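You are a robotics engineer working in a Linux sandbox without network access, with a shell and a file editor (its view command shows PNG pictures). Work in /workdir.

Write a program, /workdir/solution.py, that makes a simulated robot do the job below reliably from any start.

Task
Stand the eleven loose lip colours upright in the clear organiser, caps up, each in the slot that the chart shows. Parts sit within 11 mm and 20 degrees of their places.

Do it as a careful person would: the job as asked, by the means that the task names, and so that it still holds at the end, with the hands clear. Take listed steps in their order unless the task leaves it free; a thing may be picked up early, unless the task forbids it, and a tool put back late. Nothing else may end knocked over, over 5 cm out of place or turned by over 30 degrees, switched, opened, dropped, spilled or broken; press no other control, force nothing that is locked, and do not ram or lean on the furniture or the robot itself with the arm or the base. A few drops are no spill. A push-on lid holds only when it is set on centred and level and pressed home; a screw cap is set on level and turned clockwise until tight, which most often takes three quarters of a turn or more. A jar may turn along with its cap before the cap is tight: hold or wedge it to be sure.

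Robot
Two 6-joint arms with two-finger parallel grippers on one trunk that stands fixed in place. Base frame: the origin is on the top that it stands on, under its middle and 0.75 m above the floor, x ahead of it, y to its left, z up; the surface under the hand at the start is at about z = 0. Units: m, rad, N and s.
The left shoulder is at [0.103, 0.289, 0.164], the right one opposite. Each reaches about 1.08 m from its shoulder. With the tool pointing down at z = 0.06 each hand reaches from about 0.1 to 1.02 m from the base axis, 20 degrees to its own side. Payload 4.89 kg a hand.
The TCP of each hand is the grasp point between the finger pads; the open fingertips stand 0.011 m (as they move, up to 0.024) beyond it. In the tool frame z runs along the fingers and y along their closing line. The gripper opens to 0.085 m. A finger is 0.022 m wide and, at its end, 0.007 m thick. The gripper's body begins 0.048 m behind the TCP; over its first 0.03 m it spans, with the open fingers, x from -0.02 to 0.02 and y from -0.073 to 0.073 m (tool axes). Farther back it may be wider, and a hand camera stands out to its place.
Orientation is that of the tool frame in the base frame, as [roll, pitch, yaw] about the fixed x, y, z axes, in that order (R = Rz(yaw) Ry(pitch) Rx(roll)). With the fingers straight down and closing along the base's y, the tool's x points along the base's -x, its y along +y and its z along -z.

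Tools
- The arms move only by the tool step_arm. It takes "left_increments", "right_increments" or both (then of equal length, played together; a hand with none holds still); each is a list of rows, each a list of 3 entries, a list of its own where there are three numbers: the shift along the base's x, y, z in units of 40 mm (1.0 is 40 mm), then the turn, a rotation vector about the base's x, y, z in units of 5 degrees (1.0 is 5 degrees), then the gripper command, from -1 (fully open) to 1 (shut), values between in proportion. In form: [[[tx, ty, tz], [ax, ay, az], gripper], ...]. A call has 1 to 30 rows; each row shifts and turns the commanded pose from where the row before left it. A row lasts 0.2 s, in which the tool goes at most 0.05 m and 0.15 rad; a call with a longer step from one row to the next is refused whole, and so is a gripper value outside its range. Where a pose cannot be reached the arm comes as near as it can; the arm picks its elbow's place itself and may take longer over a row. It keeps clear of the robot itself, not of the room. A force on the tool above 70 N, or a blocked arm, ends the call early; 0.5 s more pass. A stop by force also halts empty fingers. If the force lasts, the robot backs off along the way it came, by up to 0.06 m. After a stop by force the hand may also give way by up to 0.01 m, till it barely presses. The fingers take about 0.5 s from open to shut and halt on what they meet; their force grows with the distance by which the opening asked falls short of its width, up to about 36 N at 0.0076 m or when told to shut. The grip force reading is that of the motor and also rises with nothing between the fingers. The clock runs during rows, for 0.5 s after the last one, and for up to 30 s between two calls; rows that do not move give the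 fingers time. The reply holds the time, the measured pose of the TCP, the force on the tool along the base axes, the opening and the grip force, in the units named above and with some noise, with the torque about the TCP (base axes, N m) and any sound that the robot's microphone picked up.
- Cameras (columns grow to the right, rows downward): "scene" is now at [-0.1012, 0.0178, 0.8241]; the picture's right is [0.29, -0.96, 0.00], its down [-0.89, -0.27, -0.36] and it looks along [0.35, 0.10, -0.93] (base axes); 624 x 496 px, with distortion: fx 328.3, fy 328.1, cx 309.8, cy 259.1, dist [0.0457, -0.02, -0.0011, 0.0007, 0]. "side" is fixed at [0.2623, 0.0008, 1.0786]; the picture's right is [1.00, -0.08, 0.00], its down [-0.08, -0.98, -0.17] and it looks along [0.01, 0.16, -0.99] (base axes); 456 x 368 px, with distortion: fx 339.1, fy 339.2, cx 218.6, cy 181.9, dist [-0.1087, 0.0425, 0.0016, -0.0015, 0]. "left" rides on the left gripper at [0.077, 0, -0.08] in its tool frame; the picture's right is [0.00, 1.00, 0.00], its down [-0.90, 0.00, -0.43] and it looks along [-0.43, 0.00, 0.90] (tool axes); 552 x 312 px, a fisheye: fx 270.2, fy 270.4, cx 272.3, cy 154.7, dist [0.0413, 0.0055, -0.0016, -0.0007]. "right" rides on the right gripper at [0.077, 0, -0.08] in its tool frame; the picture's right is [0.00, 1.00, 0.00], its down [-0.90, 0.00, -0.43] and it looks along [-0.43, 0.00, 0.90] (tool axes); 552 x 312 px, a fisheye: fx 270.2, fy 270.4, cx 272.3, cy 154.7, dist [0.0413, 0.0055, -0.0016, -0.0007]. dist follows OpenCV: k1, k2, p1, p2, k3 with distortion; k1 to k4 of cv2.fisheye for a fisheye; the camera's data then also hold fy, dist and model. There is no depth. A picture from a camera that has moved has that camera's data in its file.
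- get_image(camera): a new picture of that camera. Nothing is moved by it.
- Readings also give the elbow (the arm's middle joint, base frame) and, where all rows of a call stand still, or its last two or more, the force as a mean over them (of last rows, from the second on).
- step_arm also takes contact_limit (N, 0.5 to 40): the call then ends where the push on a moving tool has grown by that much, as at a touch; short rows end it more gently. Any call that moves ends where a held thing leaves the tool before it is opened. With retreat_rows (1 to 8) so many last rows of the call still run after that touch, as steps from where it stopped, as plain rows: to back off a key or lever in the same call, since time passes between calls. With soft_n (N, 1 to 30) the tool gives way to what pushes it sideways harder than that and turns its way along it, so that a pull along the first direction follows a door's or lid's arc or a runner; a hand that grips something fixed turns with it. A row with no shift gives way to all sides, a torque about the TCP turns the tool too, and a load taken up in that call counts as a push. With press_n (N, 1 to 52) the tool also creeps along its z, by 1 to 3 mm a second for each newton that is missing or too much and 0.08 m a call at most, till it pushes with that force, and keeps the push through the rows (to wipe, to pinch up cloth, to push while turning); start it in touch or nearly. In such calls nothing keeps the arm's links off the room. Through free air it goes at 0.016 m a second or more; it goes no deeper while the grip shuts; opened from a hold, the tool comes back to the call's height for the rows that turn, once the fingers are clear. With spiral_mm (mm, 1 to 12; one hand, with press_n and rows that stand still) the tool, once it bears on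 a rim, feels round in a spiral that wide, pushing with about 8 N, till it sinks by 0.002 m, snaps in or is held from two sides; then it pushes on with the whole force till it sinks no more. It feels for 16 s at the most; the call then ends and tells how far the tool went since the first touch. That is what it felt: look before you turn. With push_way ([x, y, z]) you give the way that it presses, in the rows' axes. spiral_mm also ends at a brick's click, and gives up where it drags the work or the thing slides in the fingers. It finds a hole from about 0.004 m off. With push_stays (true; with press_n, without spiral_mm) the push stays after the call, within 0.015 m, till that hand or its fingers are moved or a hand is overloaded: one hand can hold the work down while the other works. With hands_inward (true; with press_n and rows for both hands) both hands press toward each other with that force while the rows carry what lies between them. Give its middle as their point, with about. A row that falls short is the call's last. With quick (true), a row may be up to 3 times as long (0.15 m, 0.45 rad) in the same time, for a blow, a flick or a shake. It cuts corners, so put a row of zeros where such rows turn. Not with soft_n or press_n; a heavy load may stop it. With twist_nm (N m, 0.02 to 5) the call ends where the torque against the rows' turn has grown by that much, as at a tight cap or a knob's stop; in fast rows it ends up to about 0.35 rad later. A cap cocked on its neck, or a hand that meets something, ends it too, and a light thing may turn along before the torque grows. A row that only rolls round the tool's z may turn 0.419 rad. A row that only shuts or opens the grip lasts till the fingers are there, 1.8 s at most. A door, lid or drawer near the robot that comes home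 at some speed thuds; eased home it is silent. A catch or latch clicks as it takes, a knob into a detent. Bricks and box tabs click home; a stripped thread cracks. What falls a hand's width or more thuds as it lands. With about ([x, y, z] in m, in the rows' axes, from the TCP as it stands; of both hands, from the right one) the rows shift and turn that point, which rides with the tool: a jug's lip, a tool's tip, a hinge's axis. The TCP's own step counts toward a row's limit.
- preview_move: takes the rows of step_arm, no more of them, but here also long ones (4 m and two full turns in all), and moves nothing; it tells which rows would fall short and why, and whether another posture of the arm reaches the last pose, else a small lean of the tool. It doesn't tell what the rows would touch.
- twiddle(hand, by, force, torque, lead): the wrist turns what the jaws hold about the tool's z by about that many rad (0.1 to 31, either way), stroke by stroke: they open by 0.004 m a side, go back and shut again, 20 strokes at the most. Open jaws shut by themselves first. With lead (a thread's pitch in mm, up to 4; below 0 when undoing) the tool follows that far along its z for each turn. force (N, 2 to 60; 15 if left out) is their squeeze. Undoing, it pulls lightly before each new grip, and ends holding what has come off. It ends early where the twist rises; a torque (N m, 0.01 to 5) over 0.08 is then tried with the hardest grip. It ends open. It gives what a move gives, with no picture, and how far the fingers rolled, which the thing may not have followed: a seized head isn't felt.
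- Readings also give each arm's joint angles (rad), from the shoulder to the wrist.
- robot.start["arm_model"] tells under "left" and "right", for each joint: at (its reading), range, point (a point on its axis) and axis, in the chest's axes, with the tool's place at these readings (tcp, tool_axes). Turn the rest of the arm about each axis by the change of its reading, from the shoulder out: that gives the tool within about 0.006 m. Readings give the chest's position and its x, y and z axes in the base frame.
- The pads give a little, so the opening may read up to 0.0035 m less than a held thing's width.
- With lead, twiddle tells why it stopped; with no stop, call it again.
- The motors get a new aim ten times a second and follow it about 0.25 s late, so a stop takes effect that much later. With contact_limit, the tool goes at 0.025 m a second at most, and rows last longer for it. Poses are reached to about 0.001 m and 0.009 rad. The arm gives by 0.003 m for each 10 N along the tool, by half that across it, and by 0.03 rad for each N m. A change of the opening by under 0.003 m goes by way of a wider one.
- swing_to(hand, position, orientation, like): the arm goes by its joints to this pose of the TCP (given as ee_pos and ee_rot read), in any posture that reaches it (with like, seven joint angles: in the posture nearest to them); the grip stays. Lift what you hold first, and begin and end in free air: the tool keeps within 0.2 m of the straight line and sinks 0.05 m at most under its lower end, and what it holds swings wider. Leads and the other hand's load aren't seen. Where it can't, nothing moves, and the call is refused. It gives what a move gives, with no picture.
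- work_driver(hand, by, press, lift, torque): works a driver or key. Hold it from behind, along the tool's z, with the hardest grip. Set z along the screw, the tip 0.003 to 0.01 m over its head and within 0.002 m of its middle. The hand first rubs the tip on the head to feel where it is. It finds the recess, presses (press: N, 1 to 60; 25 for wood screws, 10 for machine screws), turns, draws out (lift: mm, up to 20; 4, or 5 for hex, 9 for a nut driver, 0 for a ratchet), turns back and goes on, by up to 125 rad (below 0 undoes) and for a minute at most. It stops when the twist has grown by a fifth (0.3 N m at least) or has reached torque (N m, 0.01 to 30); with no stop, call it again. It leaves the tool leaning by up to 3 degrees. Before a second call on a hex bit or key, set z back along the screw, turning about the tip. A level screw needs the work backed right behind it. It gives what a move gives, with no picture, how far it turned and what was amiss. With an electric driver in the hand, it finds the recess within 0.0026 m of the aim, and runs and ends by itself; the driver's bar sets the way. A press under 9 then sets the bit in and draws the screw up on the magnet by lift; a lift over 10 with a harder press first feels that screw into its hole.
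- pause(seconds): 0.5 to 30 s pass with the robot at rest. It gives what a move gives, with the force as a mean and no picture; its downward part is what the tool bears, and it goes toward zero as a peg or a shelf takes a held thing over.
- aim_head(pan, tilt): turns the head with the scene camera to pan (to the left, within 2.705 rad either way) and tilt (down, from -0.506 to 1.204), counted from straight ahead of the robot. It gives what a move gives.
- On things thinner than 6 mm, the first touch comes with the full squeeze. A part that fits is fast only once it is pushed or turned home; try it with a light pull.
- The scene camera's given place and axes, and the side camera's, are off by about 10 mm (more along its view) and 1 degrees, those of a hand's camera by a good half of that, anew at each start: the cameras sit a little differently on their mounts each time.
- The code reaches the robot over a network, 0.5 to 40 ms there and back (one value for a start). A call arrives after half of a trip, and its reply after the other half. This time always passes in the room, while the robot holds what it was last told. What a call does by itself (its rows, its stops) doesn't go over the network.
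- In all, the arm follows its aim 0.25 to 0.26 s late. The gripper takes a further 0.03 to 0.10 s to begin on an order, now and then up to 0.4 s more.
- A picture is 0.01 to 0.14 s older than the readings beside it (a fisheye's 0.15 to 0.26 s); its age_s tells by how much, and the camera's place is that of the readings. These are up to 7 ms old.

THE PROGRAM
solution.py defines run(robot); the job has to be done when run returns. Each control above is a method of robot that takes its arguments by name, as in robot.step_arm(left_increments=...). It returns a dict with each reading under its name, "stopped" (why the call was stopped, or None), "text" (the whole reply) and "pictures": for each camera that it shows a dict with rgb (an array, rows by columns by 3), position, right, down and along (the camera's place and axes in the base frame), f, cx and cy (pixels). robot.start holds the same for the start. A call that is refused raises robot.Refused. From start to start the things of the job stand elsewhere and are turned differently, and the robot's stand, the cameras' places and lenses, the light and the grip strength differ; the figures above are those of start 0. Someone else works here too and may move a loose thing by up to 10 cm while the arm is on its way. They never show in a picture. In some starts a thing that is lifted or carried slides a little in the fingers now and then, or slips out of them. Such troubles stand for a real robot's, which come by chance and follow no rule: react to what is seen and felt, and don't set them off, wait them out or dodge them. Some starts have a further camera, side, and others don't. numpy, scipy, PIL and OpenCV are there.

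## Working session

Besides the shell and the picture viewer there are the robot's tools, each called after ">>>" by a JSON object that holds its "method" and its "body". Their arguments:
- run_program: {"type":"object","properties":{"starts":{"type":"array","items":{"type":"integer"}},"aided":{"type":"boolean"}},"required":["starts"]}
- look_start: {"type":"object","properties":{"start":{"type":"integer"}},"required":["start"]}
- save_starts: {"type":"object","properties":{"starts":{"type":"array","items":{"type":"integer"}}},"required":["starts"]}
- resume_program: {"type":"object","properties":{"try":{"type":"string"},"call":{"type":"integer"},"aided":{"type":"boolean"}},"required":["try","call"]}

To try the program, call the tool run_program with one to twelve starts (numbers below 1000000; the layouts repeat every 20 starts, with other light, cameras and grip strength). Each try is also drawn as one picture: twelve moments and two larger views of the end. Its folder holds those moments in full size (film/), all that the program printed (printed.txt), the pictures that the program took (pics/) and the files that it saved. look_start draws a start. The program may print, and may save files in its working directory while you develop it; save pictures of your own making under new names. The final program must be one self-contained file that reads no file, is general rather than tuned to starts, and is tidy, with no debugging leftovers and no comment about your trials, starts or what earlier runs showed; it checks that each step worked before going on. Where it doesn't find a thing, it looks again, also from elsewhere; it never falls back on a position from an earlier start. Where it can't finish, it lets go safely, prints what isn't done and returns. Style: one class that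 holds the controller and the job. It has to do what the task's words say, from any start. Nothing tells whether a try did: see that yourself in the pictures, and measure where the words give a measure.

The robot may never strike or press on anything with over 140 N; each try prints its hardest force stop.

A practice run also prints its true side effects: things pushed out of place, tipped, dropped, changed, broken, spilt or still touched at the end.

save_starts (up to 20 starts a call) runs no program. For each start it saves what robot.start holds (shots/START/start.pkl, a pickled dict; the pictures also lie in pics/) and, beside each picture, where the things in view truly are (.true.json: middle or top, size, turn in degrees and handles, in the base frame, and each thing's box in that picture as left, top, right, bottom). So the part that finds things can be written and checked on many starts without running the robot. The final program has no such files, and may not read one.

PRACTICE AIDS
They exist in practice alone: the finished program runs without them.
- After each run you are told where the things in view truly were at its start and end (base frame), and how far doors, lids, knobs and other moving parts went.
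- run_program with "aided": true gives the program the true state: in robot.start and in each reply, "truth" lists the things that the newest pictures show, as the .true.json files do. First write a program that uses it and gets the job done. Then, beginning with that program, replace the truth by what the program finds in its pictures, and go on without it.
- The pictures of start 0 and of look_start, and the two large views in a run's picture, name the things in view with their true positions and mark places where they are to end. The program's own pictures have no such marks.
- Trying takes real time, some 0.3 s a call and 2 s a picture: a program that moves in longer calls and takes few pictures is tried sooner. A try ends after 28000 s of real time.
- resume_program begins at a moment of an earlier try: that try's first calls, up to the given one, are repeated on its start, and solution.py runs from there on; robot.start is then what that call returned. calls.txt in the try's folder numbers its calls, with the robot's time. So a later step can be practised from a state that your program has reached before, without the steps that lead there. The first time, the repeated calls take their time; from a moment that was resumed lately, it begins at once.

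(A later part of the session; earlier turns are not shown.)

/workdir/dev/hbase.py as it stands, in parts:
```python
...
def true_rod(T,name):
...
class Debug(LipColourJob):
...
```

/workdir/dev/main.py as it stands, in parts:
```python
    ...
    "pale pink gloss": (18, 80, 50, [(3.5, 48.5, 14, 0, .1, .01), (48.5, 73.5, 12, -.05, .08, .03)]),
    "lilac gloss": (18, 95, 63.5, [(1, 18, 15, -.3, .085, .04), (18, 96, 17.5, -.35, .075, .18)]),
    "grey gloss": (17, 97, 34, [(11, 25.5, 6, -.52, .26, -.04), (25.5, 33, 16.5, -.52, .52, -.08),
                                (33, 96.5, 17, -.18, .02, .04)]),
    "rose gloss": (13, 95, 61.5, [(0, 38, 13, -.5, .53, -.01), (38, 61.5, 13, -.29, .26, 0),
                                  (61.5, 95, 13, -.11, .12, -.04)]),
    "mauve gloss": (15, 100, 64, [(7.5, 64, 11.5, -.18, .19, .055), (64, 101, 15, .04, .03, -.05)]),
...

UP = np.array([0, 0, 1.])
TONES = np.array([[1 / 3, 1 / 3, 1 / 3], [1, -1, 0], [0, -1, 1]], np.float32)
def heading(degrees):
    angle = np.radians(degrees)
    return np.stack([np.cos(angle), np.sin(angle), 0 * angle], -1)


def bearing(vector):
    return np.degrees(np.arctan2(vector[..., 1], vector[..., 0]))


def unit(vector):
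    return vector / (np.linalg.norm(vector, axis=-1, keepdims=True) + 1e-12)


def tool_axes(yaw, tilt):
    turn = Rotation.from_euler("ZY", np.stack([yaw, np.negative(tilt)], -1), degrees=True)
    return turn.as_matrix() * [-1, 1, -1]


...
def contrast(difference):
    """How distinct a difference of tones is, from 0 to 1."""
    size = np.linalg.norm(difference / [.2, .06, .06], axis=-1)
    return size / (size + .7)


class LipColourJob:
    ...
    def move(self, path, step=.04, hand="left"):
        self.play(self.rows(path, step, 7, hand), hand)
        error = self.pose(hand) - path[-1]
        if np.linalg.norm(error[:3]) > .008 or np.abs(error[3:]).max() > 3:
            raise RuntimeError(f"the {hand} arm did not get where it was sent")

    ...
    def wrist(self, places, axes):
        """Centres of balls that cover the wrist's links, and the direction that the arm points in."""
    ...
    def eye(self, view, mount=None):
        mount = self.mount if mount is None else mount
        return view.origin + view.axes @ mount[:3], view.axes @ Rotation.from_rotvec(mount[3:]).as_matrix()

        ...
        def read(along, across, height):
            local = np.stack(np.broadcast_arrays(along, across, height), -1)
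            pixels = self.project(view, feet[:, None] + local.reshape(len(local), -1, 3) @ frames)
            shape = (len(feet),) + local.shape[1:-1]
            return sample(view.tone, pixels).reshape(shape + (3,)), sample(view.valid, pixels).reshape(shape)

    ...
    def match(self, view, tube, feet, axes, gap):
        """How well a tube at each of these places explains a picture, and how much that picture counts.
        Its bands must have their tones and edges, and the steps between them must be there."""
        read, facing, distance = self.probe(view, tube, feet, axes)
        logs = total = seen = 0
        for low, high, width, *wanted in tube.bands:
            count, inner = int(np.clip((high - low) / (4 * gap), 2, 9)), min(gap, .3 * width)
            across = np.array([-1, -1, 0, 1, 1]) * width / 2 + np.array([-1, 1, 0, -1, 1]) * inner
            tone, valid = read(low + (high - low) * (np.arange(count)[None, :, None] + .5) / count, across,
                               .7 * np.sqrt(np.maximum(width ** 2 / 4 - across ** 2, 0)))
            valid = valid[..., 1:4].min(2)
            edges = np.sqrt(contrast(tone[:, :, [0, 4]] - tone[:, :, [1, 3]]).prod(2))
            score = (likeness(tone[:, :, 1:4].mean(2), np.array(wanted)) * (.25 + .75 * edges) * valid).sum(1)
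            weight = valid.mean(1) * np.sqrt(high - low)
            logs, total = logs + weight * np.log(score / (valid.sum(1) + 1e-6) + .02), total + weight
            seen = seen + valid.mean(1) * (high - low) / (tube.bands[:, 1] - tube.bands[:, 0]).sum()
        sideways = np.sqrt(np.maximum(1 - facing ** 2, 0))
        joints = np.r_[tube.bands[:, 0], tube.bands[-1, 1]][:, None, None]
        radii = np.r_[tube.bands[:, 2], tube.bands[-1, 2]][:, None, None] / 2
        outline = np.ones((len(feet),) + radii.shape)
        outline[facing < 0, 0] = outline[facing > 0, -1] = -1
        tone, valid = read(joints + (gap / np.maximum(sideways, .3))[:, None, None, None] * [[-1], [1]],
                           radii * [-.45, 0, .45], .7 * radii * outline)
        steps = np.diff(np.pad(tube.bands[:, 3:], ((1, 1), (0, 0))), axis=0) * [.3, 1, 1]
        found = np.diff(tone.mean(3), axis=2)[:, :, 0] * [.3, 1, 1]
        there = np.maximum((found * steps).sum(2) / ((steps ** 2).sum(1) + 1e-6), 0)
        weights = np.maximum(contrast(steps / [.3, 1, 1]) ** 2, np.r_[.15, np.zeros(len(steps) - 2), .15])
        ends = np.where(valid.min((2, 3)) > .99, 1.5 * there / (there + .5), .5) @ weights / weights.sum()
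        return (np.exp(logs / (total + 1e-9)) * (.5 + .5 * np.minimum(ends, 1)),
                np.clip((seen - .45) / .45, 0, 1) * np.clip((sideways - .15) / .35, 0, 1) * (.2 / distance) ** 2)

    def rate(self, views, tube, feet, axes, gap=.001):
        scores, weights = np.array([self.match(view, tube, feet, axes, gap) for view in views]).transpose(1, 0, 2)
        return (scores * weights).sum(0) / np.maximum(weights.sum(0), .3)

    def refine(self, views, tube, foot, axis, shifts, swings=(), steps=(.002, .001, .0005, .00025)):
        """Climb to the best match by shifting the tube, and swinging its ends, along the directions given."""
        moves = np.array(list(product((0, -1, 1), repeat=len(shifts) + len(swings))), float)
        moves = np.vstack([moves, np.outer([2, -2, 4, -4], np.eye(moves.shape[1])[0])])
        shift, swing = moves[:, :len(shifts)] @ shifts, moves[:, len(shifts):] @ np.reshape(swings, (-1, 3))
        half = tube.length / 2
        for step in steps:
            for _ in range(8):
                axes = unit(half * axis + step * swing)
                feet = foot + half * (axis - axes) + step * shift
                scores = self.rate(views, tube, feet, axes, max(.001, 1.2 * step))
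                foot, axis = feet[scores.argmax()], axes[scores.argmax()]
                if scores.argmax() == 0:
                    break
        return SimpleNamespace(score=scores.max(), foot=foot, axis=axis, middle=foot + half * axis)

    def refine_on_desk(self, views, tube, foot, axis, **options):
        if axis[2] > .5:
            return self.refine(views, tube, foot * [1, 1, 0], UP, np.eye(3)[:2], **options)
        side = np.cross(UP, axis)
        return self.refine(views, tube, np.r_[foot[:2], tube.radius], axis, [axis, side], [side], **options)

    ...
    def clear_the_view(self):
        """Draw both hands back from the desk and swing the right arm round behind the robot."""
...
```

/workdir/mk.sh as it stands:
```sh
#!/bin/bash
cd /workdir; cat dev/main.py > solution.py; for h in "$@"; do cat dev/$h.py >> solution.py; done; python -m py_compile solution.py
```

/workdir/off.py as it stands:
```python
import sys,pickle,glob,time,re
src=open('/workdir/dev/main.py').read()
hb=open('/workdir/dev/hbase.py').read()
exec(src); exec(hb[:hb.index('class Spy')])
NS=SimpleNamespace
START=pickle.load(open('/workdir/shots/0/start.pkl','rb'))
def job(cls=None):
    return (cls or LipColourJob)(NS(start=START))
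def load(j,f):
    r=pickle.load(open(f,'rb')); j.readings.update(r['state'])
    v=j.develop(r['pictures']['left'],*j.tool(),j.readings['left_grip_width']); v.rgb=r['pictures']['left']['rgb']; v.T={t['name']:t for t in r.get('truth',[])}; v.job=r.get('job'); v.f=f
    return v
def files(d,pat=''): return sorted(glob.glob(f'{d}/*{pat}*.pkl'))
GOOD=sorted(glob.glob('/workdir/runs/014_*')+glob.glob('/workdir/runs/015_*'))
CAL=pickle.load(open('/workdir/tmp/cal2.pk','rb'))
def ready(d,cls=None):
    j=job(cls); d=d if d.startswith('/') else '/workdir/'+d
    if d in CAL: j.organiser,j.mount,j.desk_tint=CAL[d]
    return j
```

View /workdir/tmp/a.png

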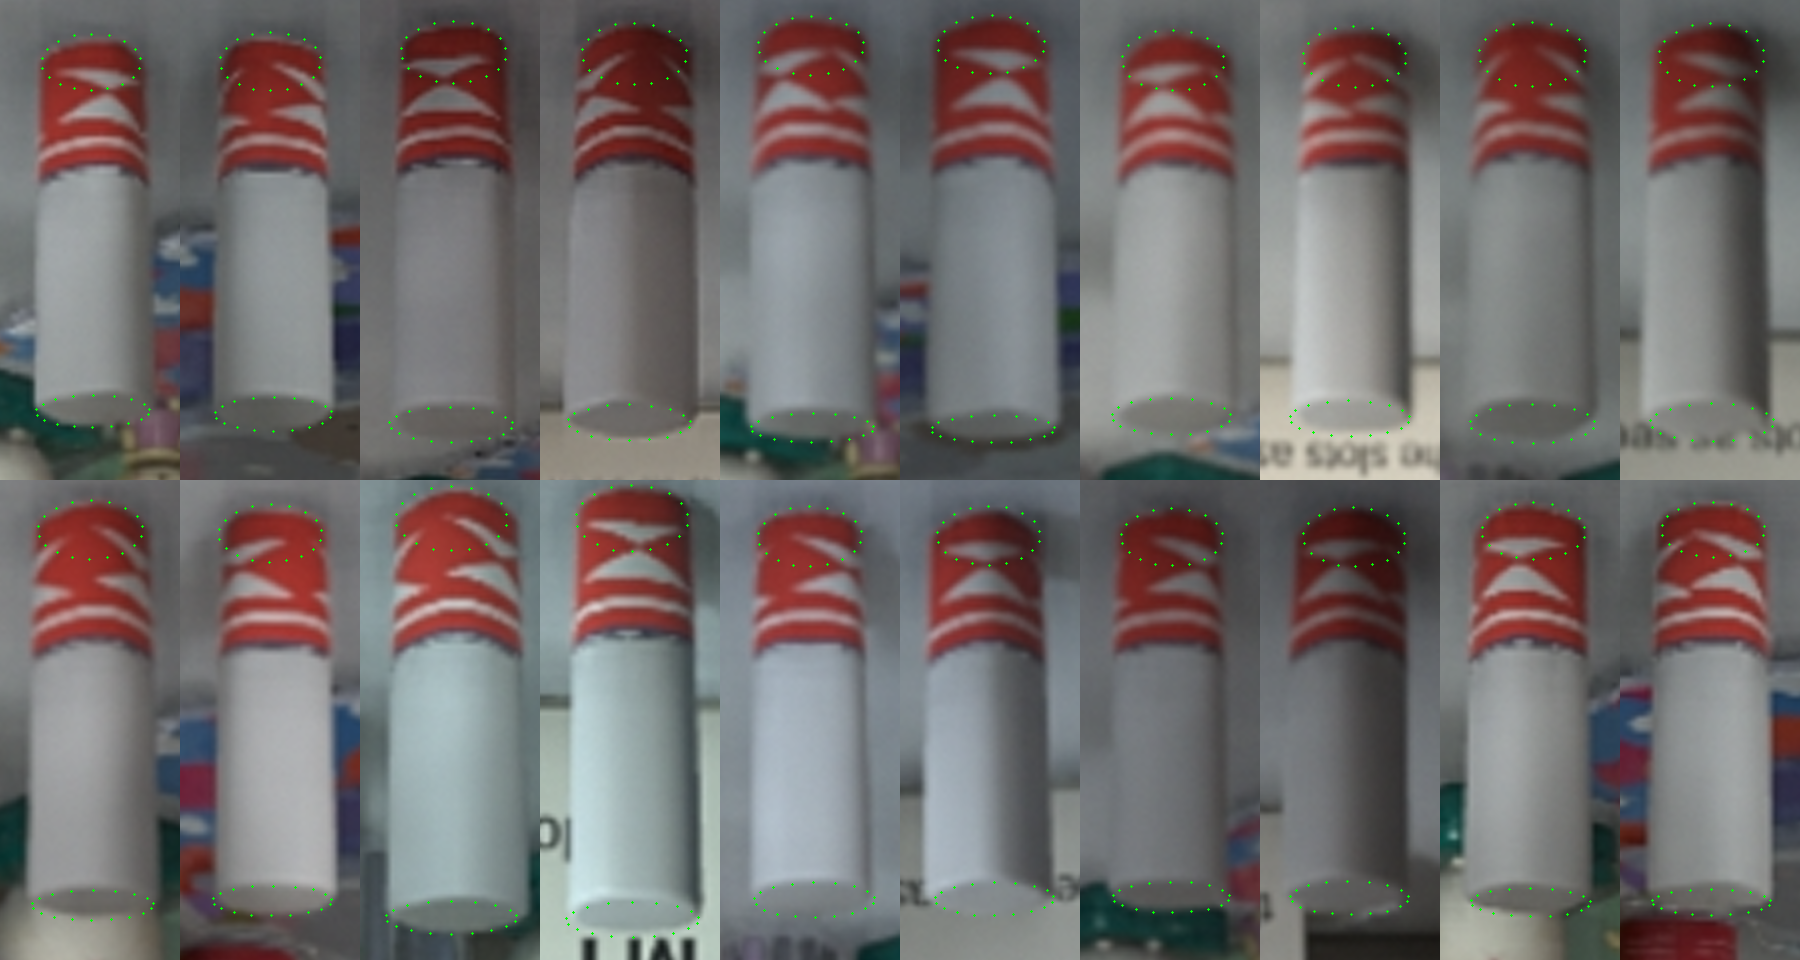

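```bash
cd /workdir && python - <<'E'
s=open('dev/main.py').read()
s=s.replace(".7 * np.sqrt(np.maximum(width ** 2 / 4 - across ** 2, 0)))","np.sqrt(np.maximum(width ** 2 / 4 - across ** 2, 0)))")
s=s.replace("radii * [-.45, 0, .45], .7 * radii * outline)","radii * [-.45, 0, .45], radii * [.85, .95, .85] * outline)")
s=s.replace("edges = np.sqrt(contrast(tone[:, :, [0, 4]] - tone[:, :, [1, 3]]).prod(2))","edges = np.sqrt(contrast((tone[:, :, [0, 4]] - tone[:, :, [1, 3]]) * (KK if gap<.001 else 1)).prod(2))")
s=s.replace("scores = self.rate(views, tube, feet, axes, max(.001, 1.2 * step))","scores = self.rate(views, tube, feet, axes, max(GG, 1.2 * step))")
s=s.replace("UP = np.array([0, 0, 1.])","KK,GG=1,.001\nUP = np.array([0, 0, 1.])")
open('dev/main.py','w').write(s)
E
cat > t_hover.py <<'E'
from off import *
import off
np.set_printoptions(linewidth=250,precision=2,suppress=True)
data=[]
for d in GOOD:
    j=ready(d); F=files(d); T={}
    for f in F: T.update({t['name']:t for t in pickle.load(open(f,'rb'))['truth']})
    for t in j.tubes:
        V=[load(j,f) for f in files(d,'_'+t.name.split()[0]+'_')]
        if V: data.append((j,t,V,*true_rod(T,t.name)))
for off.KK,off.GG in ((1,.001),(1,.0006),(.4,.0006),(.2,.0006),(.3,.0009)):
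  rng=np.random.default_rng(0); R={}; print(off.KK,off.GG)
  for j,t,V,foot,axis in data:
        f0=foot+rng.normal(0,.002,3); a0=axis if axis[2]>.5 else heading(bearing(axis)+rng.normal(0,2))
        s=j.refine_on_desk(V,t,f0,a0); e=(s.middle-foot-axis*t.length/2)*1e3
        if axis[2]>.5:
            f=unit(sum(unit((foot-j.eye(v)[0])*[1,1,0]) for v in V)); R.setdefault(t.name,[]).append([s.score,e@f,e@np.cross(UP,f),0]); continue
        R.setdefault(t.name,[]).append([s.score,e@axis,e@np.cross(UP,axis),(bearing(s.axis)-bearing(axis)+180)%360-180])
  for n,X in R.items():
    X=np.array(X)
    if n[:3] in('red','bla','ros','pal','lil','yel'): print('  %-7s'%n.split()[0],'score %.2f-%.2f'%(X[:,0].min(),X[:,0].max()),'mean',X[:,1:4].mean(0),'sd',X[:,1:4].std(0))
E
python t_hover.py
```

```text
1 0.001
  red     score 0.50-0.66 mean [-0.03 -0.31  0.  ] sd [0.74 0.64 0.  ]
  black   score 0.64-0.79 mean [0.42 0.27 0.  ] sd [0.67 0.73 0.  ]
  yellow  score 0.65-0.77 mean [ 0.31  0.18 -0.18] sd [0.41 0.45 0.5 ]
  pale    score 0.40-0.64 mean [ 0.01  0.14 -0.25] sd [0.38 0.28 0.52]
  lilac   score 0.46-0.55 mean [0.64 0.11 0.4 ] sd [0.54 0.58 0.32]
  rose    score 0.41-0.68 mean [1.01 0.66 0.11] sd [0.41 0.96 1.39]
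1 0.0006
  red     score 0.41-0.54 mean [ 0.53 -0.11  0.  ] sd [0.76 0.64 0.  ]
  black   score 0.48-0.73 mean [ 0.39 -0.    0.  ] sd [0.67 0.56 0.  ]
  yellow  score 0.45-0.66 mean [-0.04  0.29 -0.15] sd [0.47 0.34 0.55]
  pale    score 0.30-0.51 mean [-0.1   0.19 -0.21] sd [0.39 0.33 0.44]
  lilac   score 0.37-0.43 mean [0.64 0.11 0.43] sd [0.45 0.48 0.37]
  rose    score 0.31-0.56 mean [0.76 0.41 0.11] sd [0.38 0.95 1.48]
0.4 0.0006
  red     score 0.33-0.44 mean [ 0.45 -0.1   0.  ] sd [0.79 0.61 0.  ]
  black   score 0.40-0.64 mean [ 0.32 -0.    0.  ] sd [0.64 0.52 0.  ]
  yellow  score 0.36-0.55 mean [-0.07  0.29 -0.15] sd [0.48 0.26 0.47]
  pale    score 0.23-0.38 mean [-0.1   0.17 -0.21] sd [0.39 0.33 0.43]
  lilac   score 0.29-0.34 mean [0.64 0.11 0.4 ] sd [0.45 0.48 0.35]
  rose    score 0.25-0.46 mean [0.76 0.38 0.08] sd [0.38 0.86 1.49]
0.2 0.0006
  red     score 0.29-0.37 mean [ 0.56 -0.07  0.  ] sd [0.71 0.62 0.  ]
  black   score 0.33-0.54 mean [ 0.29 -0.    0.  ] sd [0.63 0.52 0.  ]
  yellow  score 0.29-0.45 mean [-0.07  0.29 -0.11] sd [0.48 0.26 0.45]
  pale    score 0.19-0.31 mean [-0.12  0.14 -0.21] sd [0.36 0.31 0.43]
  lilac   score 0.24-0.27 mean [0.64 0.11 0.4 ] sd [0.45 0.48 0.35]
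  rose    score 0.21-0.38 mean [0.76 0.43 0.17] sd [0.38 0.95 1.52]
0.3 0.0009
  red     score 0.38-0.51 mean [-0.03 -0.22  0.  ] sd [0.71 0.55 0.  ]
  black   score 0.49-0.67 mean [0.32 0.15 0.  ] sd [0.57 0.64 0.  ]
  yellow  score 0.47-0.60 mean [ 0.16  0.26 -0.18] sd [0.41 0.32 0.45]
  pale    score 0.27-0.43 mean [-0.04  0.11 -0.28] sd [0.33 0.27 0.53]
  lilac   score 0.33-0.39 mean [0.67 0.11 0.43] sd [0.48 0.48 0.37]
  rose    score 0.29-0.53 mean [0.86 0.51 0.02] sd [0.33 0.92 1.43]
```

```bash
cd /workdir && python - <<'E'
s=open('dev/main.py').read()
s=s.replace("contrast((tone[:, :, [0, 4]] - tone[:, :, [1, 3]]) * (KK if gap<.001 else 1))","contrast(tone[:, :, [0, 4]] - tone[:, :, [1, 3]])")
s=s.replace("max(GG, 1.2 * step)","max(.001, 1.2 * step)").replace("KK,GG=1,.001\n","")
s=s.replace("[(1, 18, 15, -.3, .085, .04), (18, 96, 17.5,","[(1.5, 18.5, 15, -.3, .085, .04), (18.5, 96.5, 17.5,")
s=s.replace("[(0, 38, 13, -.5, .53, -.01), (38, 61.5, 13, -.29, .26, 0),\n                                  (61.5, 95, 13,","[(1, 39, 13, -.5, .53, -.01), (39, 62, 13, -.29, .26, 0),\n                                  (62, 96, 13,")
open('dev/main.py','w').write(s)
E
cat > dev/hreach.py <<'E'
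def run(robot):
    j=Debug(robot); j.clear_the_view(); j.move([np.array([.34,0,.2,-30,0])]); rng=np.random.default_rng(int(abs(robot.start['left_ee_pos'][0])*1e4)); out=[]
    while len(out)<450:
        tilt=rng.choice([-45,-25,0,20,45,45]); yaw=rng.uniform(-100,110) if tilt==45 else rng.uniform(-200,120)
        p=np.array([rng.uniform(.08,.42),rng.uniform(-.38,.36),rng.choice([.03,.09,.12,.2]) if tilt<45 else rng.uniform(.06,.2),yaw,tilt])
        c,pt=j.wrist(p[None,:3],tool_axes(p[None,3],p[None,4])); w=c[0,0]
        if abs(yaw-pt[0])>168 or (np.hypot(w[0]-.06,w[1]-.42)>.42 and np.hypot(w[0]-.06,w[1]+.42)>.36): continue
        rows=j.rows([np.array([.38,0,.2,yaw,tilt]),p],.04,20)
        t=robot.preview_move(left_increments=rows)['text']; out.append((p,len(rows),t))
    pickle.dump(out,open('reach.pk','wb'))
E
./mk.sh hbase hreach
```

```text
(no output)
```

>>> {"method": "run_program", "body": {"starts": [0,1], "aided": true}}

```text
start 0: the program ran to its end; ended at 29 s after 454 calls; force stops 0; side effects: none; picture: runs/016_start0/film.png
truly, at the start (base frame, m): slim nude lip gloss middle [0.263, -0.059, 0.007], turned -83.0 degrees; coral lip gloss middle [0.273, -0.154, 0.007], turned -78.0 degrees; spare mauve lip gloss middle [0.226, 0.137, 0.008], turned -103.0 degrees; rose lip gloss middle [0.243, 0.231, 0.007], turned -79.0 degrees; grey lip gloss middle [0.273, 0.089, 0.008], turned -81.0 degrees; lilac lip gloss middle [0.226, -0.218, 0.008], turned -109.0 degrees; black lipstick middle [0.215, 0.032, 0.014], turned 130.0 degrees; blush pink lip gloss middle [0.244, -0.101, 0.009], turned -89.0 degrees; yellow lip gloss middle [0.23, 0.285, 0.011], turned -98.0 degrees; spare cherry lip gloss middle [0.258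, -0.014, 0.008], turned -83.0 degrees; red and white lipstick middle [0.336, 0.19, 0.015], turned -33.0 degrees; pink rosette lip gloss wand middle [0.427, -0.074, 0.102], turned -90.0 degrees; dark teal lip gloss wand middle [0.427, -0.047, 0.103], turned -90.0 degrees; plum lip gloss wand middle [0.427, -0.022, 0.103], turned -90.0 degrees; brick-red lip gloss wand middle [0.428, -0.13, 0.095], turned -90.0 degrees; beige square lip gloss wand middle [0.427, 0.0, 0.103], turned -90.0 degrees
truly, at the end (base frame, m): slim nude lip gloss middle [0.263, -0.059, 0.007], turned -83.0 degrees; coral lip gloss middle [0.273, -0.154, 0.007], turned -78.0 degrees; spare mauve lip gloss middle [0.226, 0.137, 0.008], turned -103.0 degrees; rose lip gloss middle [0.243, 0.231, 0.007], turned -79.0 degrees; grey lip gloss middle [0.273, 0.089, 0.008], turned -81.0 degrees; lilac lip gloss middle [0.226, -0.218, 0.008], turned -109.0 degrees; black lipstick middle [0.215, 0.032, 0.014], turned 130.0 degrees; blush pink lip gloss middle [0.244, -0.101, 0.009], turned -89.0 degrees; yellow lip gloss middle [0.23, 0.285, 0.011], turned -98.0 degrees; spare cherry lip gloss middle [0.258, -0.014, 0.008], turned -83.0 degrees; red and white lipstick middle [0.336, 0.19, 0.015], turned -33.0 degrees; beige square lip gloss wand middle [0.427, 0.0, 0.103], turned -90.0 degrees; plum lip gloss wand middle [0.427, -0.022, 0.103], turned -90.0 degrees; square dusty pink lip gloss wand middle [0.401, -0.001, 0.079], turned -90.0 degrees; square mauve-pink lip gloss wand middle [0.401, -0.027, 0.078], turned -90.0 degrees; dark teal lip gloss wand middle [0.427, -0.047, 0.103], turned -90.0 degrees

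start 1: the program ran to its end; ended at 33 s after 454 calls; force stops 0; side effects: none; picture: runs/016_start1/film.png
truly, at the start (base frame, m): slim nude lip gloss middle [0.222, -0.071, 0.007], turned -90.0 degrees; coral lip gloss middle [0.205, -0.154, 0.007], turned -89.0 degrees; spare mauve lip gloss middle [0.219, 0.124, 0.008], turned -85.0 degrees; rose lip gloss middle [0.186, 0.223, 0.007], turned -106.0 degrees; grey lip gloss middle [0.265, 0.084, 0.008], turned -92.0 degrees; lilac lip gloss middle [0.225, -0.202, 0.008], turned -95.0 degrees; black lipstick middle [0.169, 0.028, 0.014], turned 179.0 degrees; blush pink lip gloss middle [0.232, -0.114, 0.009], turned -92.0 degrees; yellow lip gloss middle [0.173, 0.282, 0.011], turned -82.0 degrees; spare cherry lip gloss middle [0.192, -0.027, 0.008], turned -94.0 degrees; red and white lipstick middle [0.296, 0.16, 0.015], turned -29.0 degrees; grey-blue click pen button middle [0.548, 0.376, 0.168], slid to -0.0 (shut 0.0, open 0.005); white and lime pen button middle [0.564, 0.363, 0.166], slid to -0.0 (shut 0.0, open 0.005); mint pen cap middle [0.516, 0.371, 0.13], turned -59.0 degrees; green-capped pen cap middle [0.502, 0.342, 0.123], turned -59.0 degrees; grey-capped pen cap middle [0.507, 0.326, 0.119], turned -59.0 degrees
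truly, at the end (base frame, m): slim nude lip gloss middle [0.222, -0.071, 0.007], turned -90.0 degrees; coral lip gloss middle [0.205, -0.154, 0.007], turned -89.0 degrees; spare mauve lip gloss middle [0.219, 0.124, 0.008], turned -85.0 degrees; rose lip gloss middle [0.186, 0.223, 0.007], turned -106.0 degrees; grey lip gloss middle [0.265, 0.084, 0.008], turned -92.0 degrees; lilac lip gloss middle [0.225, -0.202, 0.008], turned -95.0 degrees; black lipstick middle [0.169, 0.028, 0.014], turned 179.0 degrees; blush pink lip gloss middle [0.232, -0.114, 0.009], turned -92.0 degrees; yellow lip gloss middle [0.173, 0.282, 0.011], turned -82.0 degrees; spare cherry lip gloss middle [0.192, -0.027, 0.008], turned -94.0 degrees; red and white lipstick middle [0.296, 0.16, 0.015], turned -29.0 degrees; beige square lip gloss wand middle [0.377, 0.0, 0.103], turned -90.0 degrees; plum lip gloss wand middle [0.377, -0.022, 0.103], turned -90.0 degrees; dark teal lip gloss wand middle [0.377, -0.047, 0.103], turned -90.0 degrees; square dusty pink lip gloss wand middle [0.351, -0.001, 0.079], turned -90.0 degrees; square mauve-pink lip gloss wand middle [0.351, -0.027, 0.078], turned -90.0 degrees
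truly, parts that move: grey-blue click pen button slides from 0 (shut) to 5 (open) mm: -0 at the start, -0 to -0 on the way, -0 at the end; white and lime pen button slides from 0 (shut) to 5 (open) mm: -0 at the start, -0 to -0 on the way, -0 at the end
```

```bash
cd /workdir && cat > t.py <<'E'
from off import *
import collections
j=job(); D=sum([pickle.load(open(f,'rb')) for f in glob.glob('runs/016_*/reach.pk')],[])
P=np.array([d[0] for d in D]); bad=np.array(['short' in d[2] for d in D])
print(len(D),bad.mean(),collections.Counter(re.sub(r'[-\d.]+','',d[2].split('(')[1].split(';')[0])[:60] for d in D if 'short' in d[2]))
A=tool_axes(P[:,3],P[:,4]); C,pt=j.wrist(P[:,:3],A)
im=np.full((900,1800,3),255,np.uint8)
rel=(P[:,3]-pt+180)%360-180
for k in range(len(P)):
    col=(0,160,0) if not bad[k] else (0,0,255) if 'body' in D[k][2] else (255,0,0)
    left=P[k,1]>-.05
    if left:
        r=np.hypot(*(C[k,0,:2]-[.06,.42])); r2=np.hypot(*(C[k,4,:2]-[.06,.42]))
        cv2.circle(im,(int(r*1300),int(880-(C[k,0,2]-.1)*2000)),3,col,-1)
        cv2.circle(im,(600+int(r*1300),int(450-P[k,4]*8+rel[k]/2.5)),3,col,-1)
    else:
        r=np.hypot(*(C[k,:,:2]-[.06,-.42]).T).min()
        cv2.circle(im,(1200+int(r*1300),int(880-(C[k,:,2].min()-.1)*2000)),3,col,-1)
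for o in (0,600,1200):
    for r in np.arange(0,.45,.05): cv2.line(im,(o+int(r*1300),0),(o+int(r*1300),900),(200,200,200)); cv2.putText(im,'%.2f'%r,(o+int(r*1300),12),0,.4,(0,0,0))
cv2.imwrite('tmp/a.png',im)
E
python t.py
```

```text
900 0.25222222222222224 Counter({"row : the arm would meet the robot's body": 164, 'row : the arm would meet the other arm': 37, 'row : joint  at its end ': 24, "row : the arm can't take that pose from this posture": 2})
```

View /workdir/tmp/a.png

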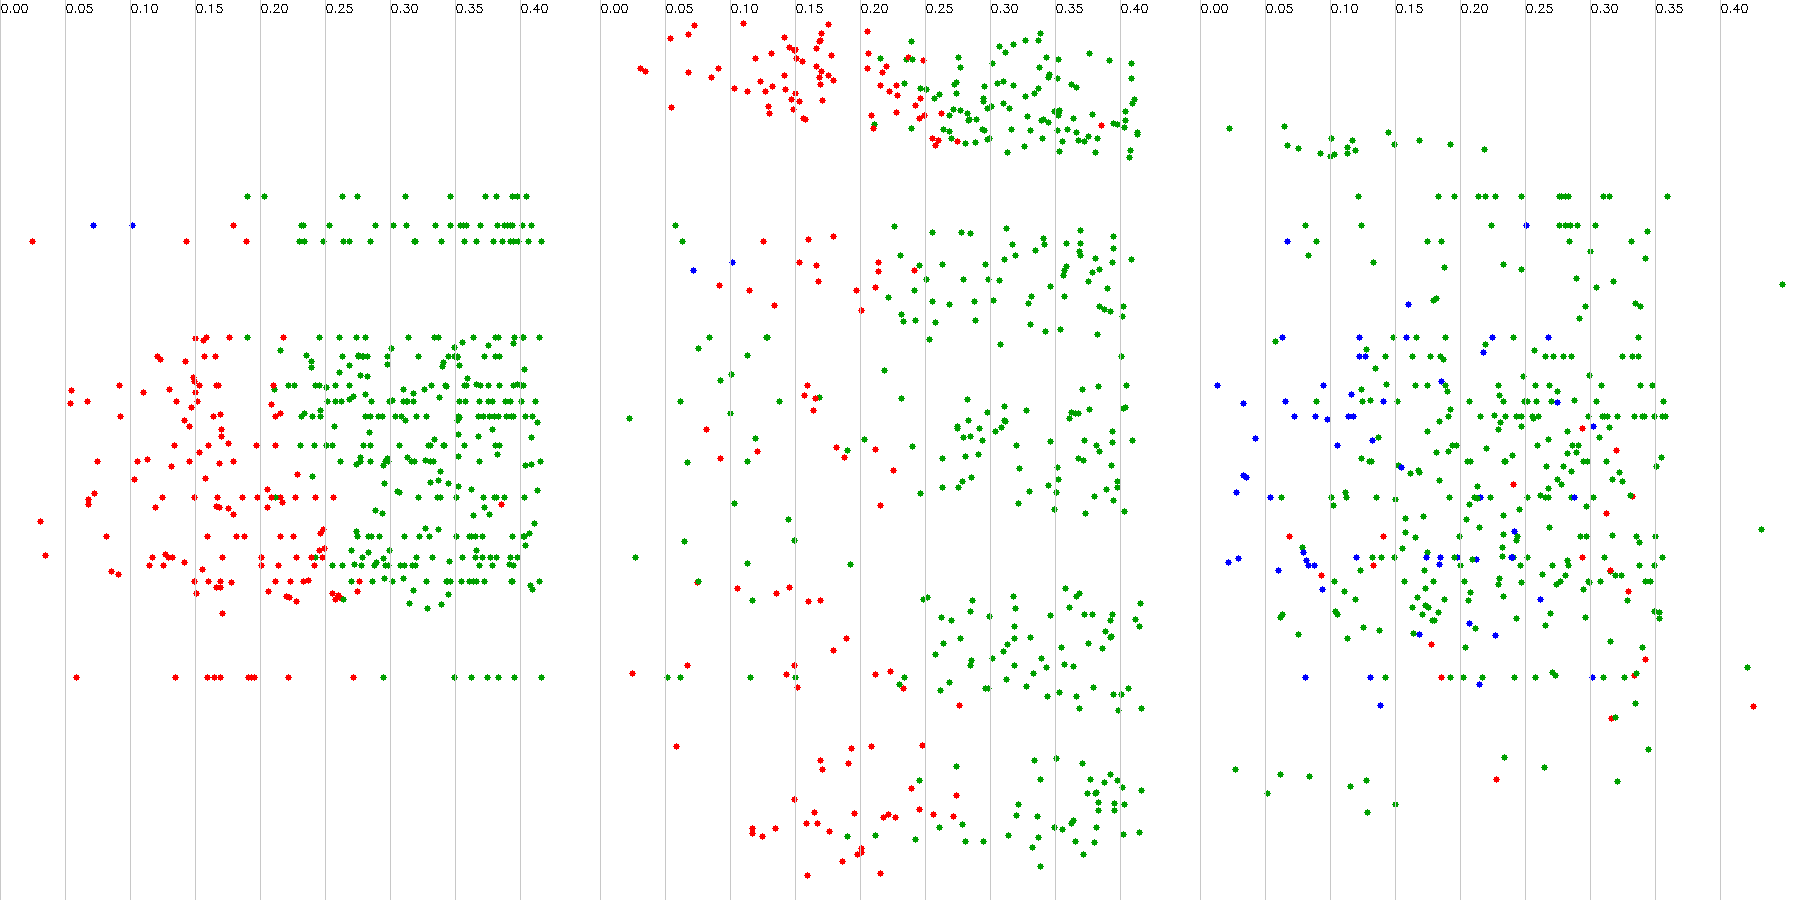

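```bash
cd /workdir && cat > t.py <<'E'
from off import *
np.set_printoptions(linewidth=250,precision=3,suppress=True)
j=job(); D=sum([pickle.load(open(f,'rb')) for f in glob.glob('runs/016_*/reach.pk')],[])
P=np.array([d[0] for d in D]); bad=np.array(['short' in d[2] for d in D])
A=tool_axes(P[:,3],P[:,4]); C,pt=j.wrist(P[:,:3],A)
r=np.hypot(*(C[:,0,:2]-[.06,.42]).T); z=C[:,0,2]; rr=np.hypot(*(C[:,:,:2]-[.06,-.42]).transpose(2,0,1)).min(1)
own=r-(.215+.5*np.maximum(0,.33-z)); oth=rr-.12
ok=(own>0)&(oth>0)
print('ok&good',(ok&~bad).sum(),'ok&bad',(ok&bad).sum(),'no&good own',((own<=0)&~bad).sum(),'oth',((oth<=0)&~bad).sum(),'no&bad',(~ok&bad).sum())
for k in np.nonzero(ok&bad)[0]: print(P[k],'%.0f own %.3f oth %.3f'%(P[k,3]-pt[k],own[k],oth[k]),D[k][1],re.sub('the arm would meet','',D[k][2][27:]).split(';')[0][-48:])
print(np.sort(own[(own<=0)&~bad]),np.sort(oth[(oth<=0)&~bad]))
E
python t.py
```

```text
ok&good 652 ok&bad 65 no&good own 6 oth 15 no&bad 162
[  0.367  -0.302   0.03  -77.751 -45.   ] -17 own 0.674 oth 0.182 13 ow 11: joint 3 at its end (1 is at the shoulder)
[   0.174   -0.054    0.09  -154.344  -45.   ] -74 own 0.300 oth 0.175 13  row 13 (row 13:  the robot's body
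[ 0.171  0.344  0.073 93.63  45.   ] 128 own 0.017 oth 0.486 18  row 18 (row 18:  the robot's body
[ 0.177 -0.37   0.12  54.679  0.   ] 127 own 0.583 oth 0.008 16  row 16 (row 16:  the other arm
[  0.276  -0.332   0.09  -69.766 -45.   ] -5 own 0.704 oth 0.120 14 ow 12: joint 3 at its end (1 is at the shoulder)
[  0.087  -0.231   0.109 -52.811  45.   ] 31 own 0.280 oth 0.214 13  row 12, 13 (row 12:  the robot's body
[  0.246  -0.296   0.09  -75.756 -45.   ] -9 own 0.661 oth 0.078 13 ow 12: joint 3 at its end (1 is at the shoulder)
[  0.1    -0.336   0.096 -41.187  45.   ] 45 own 0.403 oth 0.095 15  row 14, 15 (row 14:  the other arm
[  0.232   0.086   0.162 -47.465  45.   ] -11 own 0.001 oth 0.514 8  row 8 (row 8:  the robot's body
[ 0.175  0.069  0.117 10.51  45.   ] 88 own 0.150 oth 0.341 10  row 10 (row 10:  the robot's body
[  0.351  -0.24    0.12  -80.895 -45.   ] -21 own 0.653 oth 0.168 11 ow 11: joint 3 at its end (1 is at the shoulder)
[  0.131  -0.123   0.094 -47.304  45.   ] 30 own 0.172 oth 0.306 11  row 11 (row 11:  the robot's body
[  0.18    0.277   0.2    54.959 -45.   ] 18 own 0.003 oth 0.679 14  row 13, 14 (row 13:  the robot's body
[  0.083  -0.214   0.064 -29.296  45.   ] 60 own 0.302 oth 0.196 13  row 10, 11, 12, 13 (row 10:  the robot's body
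[  0.186  -0.325   0.109 -24.31   45.   ] 57 own 0.435 oth 0.048 13  row 13 (row 13:  the other arm
[ 0.337 -0.328  0.103 90.696 45.   ] 156 own 0.718 oth 0.122 16 ow 14: joint 3 at its end (1 is at the shoulder)
[ 0.212 -0.339  0.149 92.523 45.   ] 165 own 0.723 oth 0.013 17 ow 15: joint 3 at its end (1 is at the shoulder)
[ 0.333 -0.338  0.087 71.384 45.   ] 140 own 0.695 oth 0.064 15 ow 14: joint 3 at its end (1 is at the shoulder)
[  0.187  -0.302   0.03  -80.868 -45.   ] -9 own 0.624 oth 0.011 14 ow 14: joint 3 at its end (1 is at the shoulder)
[  0.155  -0.317   0.09  -72.992 -45.   ] -1 own 0.663 oth 0.001 15 ow 14: joint 3 at its end (1 is at the shoulder)
[ 0.389 -0.372  0.2   62.986 20.   ] 126 own 0.699 oth 0.131 15 ow 15: joint 3 at its end (1 is at the shoulder)
[  0.126  -0.334   0.153 -85.231  45.   ] -14 own 0.367 oth 0.142 15  row 15 (row 15:  the other arm
[  0.172  -0.328   0.132 -41.827  45.   ] 37 own 0.405 oth 0.087 13  row 13 (row 13:  the other arm
[  0.109  -0.221   0.197 -47.654  45.   ] 35 own 0.303 oth 0.213 12  row 11, 12 (row 11:  the robot's body
[  0.136   0.346   0.2   -60.847 -45.   ] -36 own 0.059 oth 0.517 14  row 14 (row 14:  the robot's body
[  0.354  -0.274   0.156 105.876  45.   ] 166 own 0.707 oth 0.183 15 ow 14: joint 3 at its end (1 is at the shoulder)
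[ 0.341  0.237  0.12  10.753 45.   ] 40 own 0.008 oth 0.515 11  row 11 (row 11:  the robot's body
[  0.093   0.289   0.2    -1.785 -45.   ] -1 own 0.030 oth 0.594 14  row 13, 14 (row 13:  the robot's body
[  0.17   -0.341   0.062 -59.929  45.   ] 15 own 0.350 oth 0.108 14  row 14 (row 14:  the robot's body
[ 0.339 -0.293  0.089 78.982 45.   ] 145 own 0.665 oth 0.093 14 ow 14: joint 3 at its end (1 is at the shoulder)
[  0.202  -0.304   0.12  -53.66  -45.   ] 12 own 0.661 oth 0.095 13 ow 13: joint 3 at its end (1 is at the shoulder)
[ 0.148 -0.124  0.1   -7.854 45.   ] 76 own 0.283 oth 0.210 11  row 10, 11 (row 10:  the robot's body
[  0.128  -0.334   0.2   -47.492 -45.   ] 22 own 0.684 oth 0.039 14 ow 13: joint 3 at its end (1 is at the shoulder)
[  0.097  -0.283   0.176 -25.184  45.   ] 63 own 0.426 oth 0.121 14  row 11, 12, 13, 14 (row 11:  the robot's body
[   0.11    -0.374    0.03  -192.691   20.   ] -121 own 0.571 oth 0.014 22  row 20, 21, 22 (row 20:  the robot's body
[  0.085  -0.335   0.2   -65.035  20.   ] 14 own 0.465 oth 0.041 15  row 15 (row 15:  the other arm
[ 0.358 -0.297  0.178 59.325 45.   ] 127 own 0.674 oth 0.066 14 ow 14: joint 3 at its end (1 is at the shoulder)
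[  0.169  -0.271   0.2   -82.162 -45.   ] -10 own 0.656 oth 0.003 13 ow 13: joint 3 at its end (1 is at the shoulder)
[ 0.258  0.175  0.07   5.601 45.   ] 59 own 0.003 oth 0.459 10  row 10 (row 10:  the robot's body
[  0.214  -0.262   0.2   -58.484 -45.   ] 6 own 0.648 oth 0.105 11 ow 11: joint 3 at its end (1 is at the shoulder)
[ 0.106  0.308  0.071 58.049 45.   ] 127 own 0.002 oth 0.465 16  row 16 (row 16:  the robot's body
[  0.414   0.246   0.104 -50.775  45.   ] -74 own 0.007 oth 0.646 10  row 10 (row 10:  the robot's body
[  0.087   0.044   0.03   85.65  -25.   ] 139 own 0.021 oth 0.447 15  row 15 (row 15:  the robot's body
[ 0.094 -0.296  0.168 20.571 45.   ] 110 own 0.571 oth 0.021 15  row 15 (row 15:  the other arm
[  0.14   -0.342   0.03  -88.028  20.   ] -16 own 0.433 oth 0.058 16  row 16 (row 16:  the robot's body
[ 0.297  0.261  0.095 26.462 45.   ] 65 own 0.003 oth 0.490 12  row 12 (row 12:  the robot's body
[  0.239  -0.296   0.09  -82.102 -45.   ] -13 own 0.659 oth 0.055 13 ow 12: joint 3 at its end (1 is at the shoulder)
[ 0.385 -0.26   0.167 85.06  45.   ] 147 own 0.690 oth 0.155 14 ow 13: joint 3 at its end (1 is at the shoulder)
[  0.158  -0.347   0.12  -43.405   0.   ] 29 own 0.558 oth 0.003 13  row 13 (row 13:  the other arm
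[ 0.418  0.313  0.102 15.533 45.   ] 21 own 0.003 oth 0.583 13  row 13 (row 13:  the robot's body
[  0.249  -0.346   0.09  -81.266 -45.   ] -12 own 0.710 oth 0.065 14 ow 12: joint 3 at its end (1 is at the shoulder)
[  0.116  -0.356   0.09    6.63  -45.   ] 70 own 0.540 oth 0.121 15  row 15 (row 15:  the other arm
[ 0.367 -0.315  0.193 72.272 45.   ] 138 own 0.718 oth 0.098 14 ow 13: joint 3 at its end (1 is at the shoulder)
[ 0.18  -0.158  0.191 -9.419 45.   ] 72 own 0.337 oth 0.174 10  row 10 (row 10:  the robot's body
[  0.194  -0.377   0.03  -82.047   0.   ] -11 own 0.564 oth 0.021 15  row 15 (row 15:  the robot's body
[ 0.223 -0.084  0.073 -2.329 45.   ] 73 own 0.239 oth 0.223 9  row 9 (row 9:  the robot's body
[  0.1    -0.242   0.16  -49.643  45.   ] 33 own 0.322 oth 0.196 13  row 12, 13 (row 12:  the robot's body
[  0.158   0.275   0.12   28.372 -45.   ] 11 own 0.022 oth 0.649 14  row 13, 14 (row 13:  the robot's body
[  0.192  -0.352   0.073 -23.833  45.   ] 57 own 0.446 oth 0.019 14  row 14 (row 14:  the other arm
[  0.154  -0.183   0.168 -24.069  45.   ] 58 own 0.322 oth 0.193 11  row 10, 11 (row 10:  the robot's body
[  0.105  -0.352   0.135 -67.676  45.   ] 12 own 0.387 oth 0.107 15  row 14, 15 (row 14:  the other arm
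[  0.249  -0.305   0.2   -48.97  -45.   ] 13 own 0.690 oth 0.148 12 ow 11: joint 3 at its end (1 is at the shoulder)
[ 0.136 -0.095  0.144  6.297 45.   ] 92 own 0.320 oth 0.200 10  row 9, 10 (row 9:  the robot's body
[  0.11   -0.357   0.164 -13.121  45.   ] 76 own 0.533 oth 0.035 15  row 14, 15 (row 14:  the other arm
[   0.087   -0.252    0.03  -165.192  -45.   ] -75 own 0.450 oth 0.066 19  row 19 (row 19:  the robot's body
[-0.025 -0.025 -0.022 -0.011 -0.007 -0.004] [-0.057 -0.041 -0.039 -0.037 -0.031 -0.03  -0.019 -0.017 -0.016 -0.016 -0.014 -0.009 -0.008 -0.007 -0.001]
```

```bash
cd /workdir && cat >> t.py <<'E'
print('-----')
j3=np.array(['joint 3' in d[2] for d in D]); m=(own>.005)&(oth>0)&~j3
best=[]
for x0 in np.arange(-.3,.01,.02):
  for y0 in (-.1,-.05,0):
   for hw in (0,.1,.2,.3):
    d=np.hypot(C[:,:,0]-x0,np.maximum(abs(C[:,:,1]-y0)-hw,0)).min(1)
    for R in np.arange(.05,.4,.01): best.append(((((d<R)!=bad)&m).sum(),x0,y0,hw,R,((d<R)&~bad&m).sum()))
for b in sorted(best)[:6]: print(np.array(b))
w1=np.linalg.norm(C[:,4]-[.06,.42,.1625],axis=1); print(np.sort(w1[j3])[:6],np.sort(w1[~bad])[-6:])
im=np.full((500,1000,3),255,np.uint8)
for k in np.nonzero(m)[0]:
    q=C[k,C[k,:,0].argmin()]; cv2.circle(im,(int(400-q[1]*1000),int(350-q[0]*1000)),3,(0,0,255) if bad[k] else (0,160,0),-1)
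cv2.line(im,(400,0),(400,500),(0,0,0)); cv2.line(im,(0,350),(1000,350),(0,0,0)); cv2.circle(im,(820,290),75,(0,0,0)); cv2.imwrite('tmp/a.png',im)
E
python t.py | sed -n '/-----/,$p'
```

```text
-----
[29.   -0.08  0.    0.    0.08  0.  ]
[29.   -0.06  0.    0.    0.06  0.  ]
[29.   -0.04  0.    0.    0.05  1.  ]
[30.   -0.2  -0.05  0.    0.19  3.  ]
[30.   -0.18 -0.05  0.    0.17  3.  ]
[30.   -0.1   0.    0.    0.09  0.  ]
[0.828 0.829 0.83  0.83  0.837 0.838] [0.799 0.801 0.805 0.811 0.811 0.824]
```

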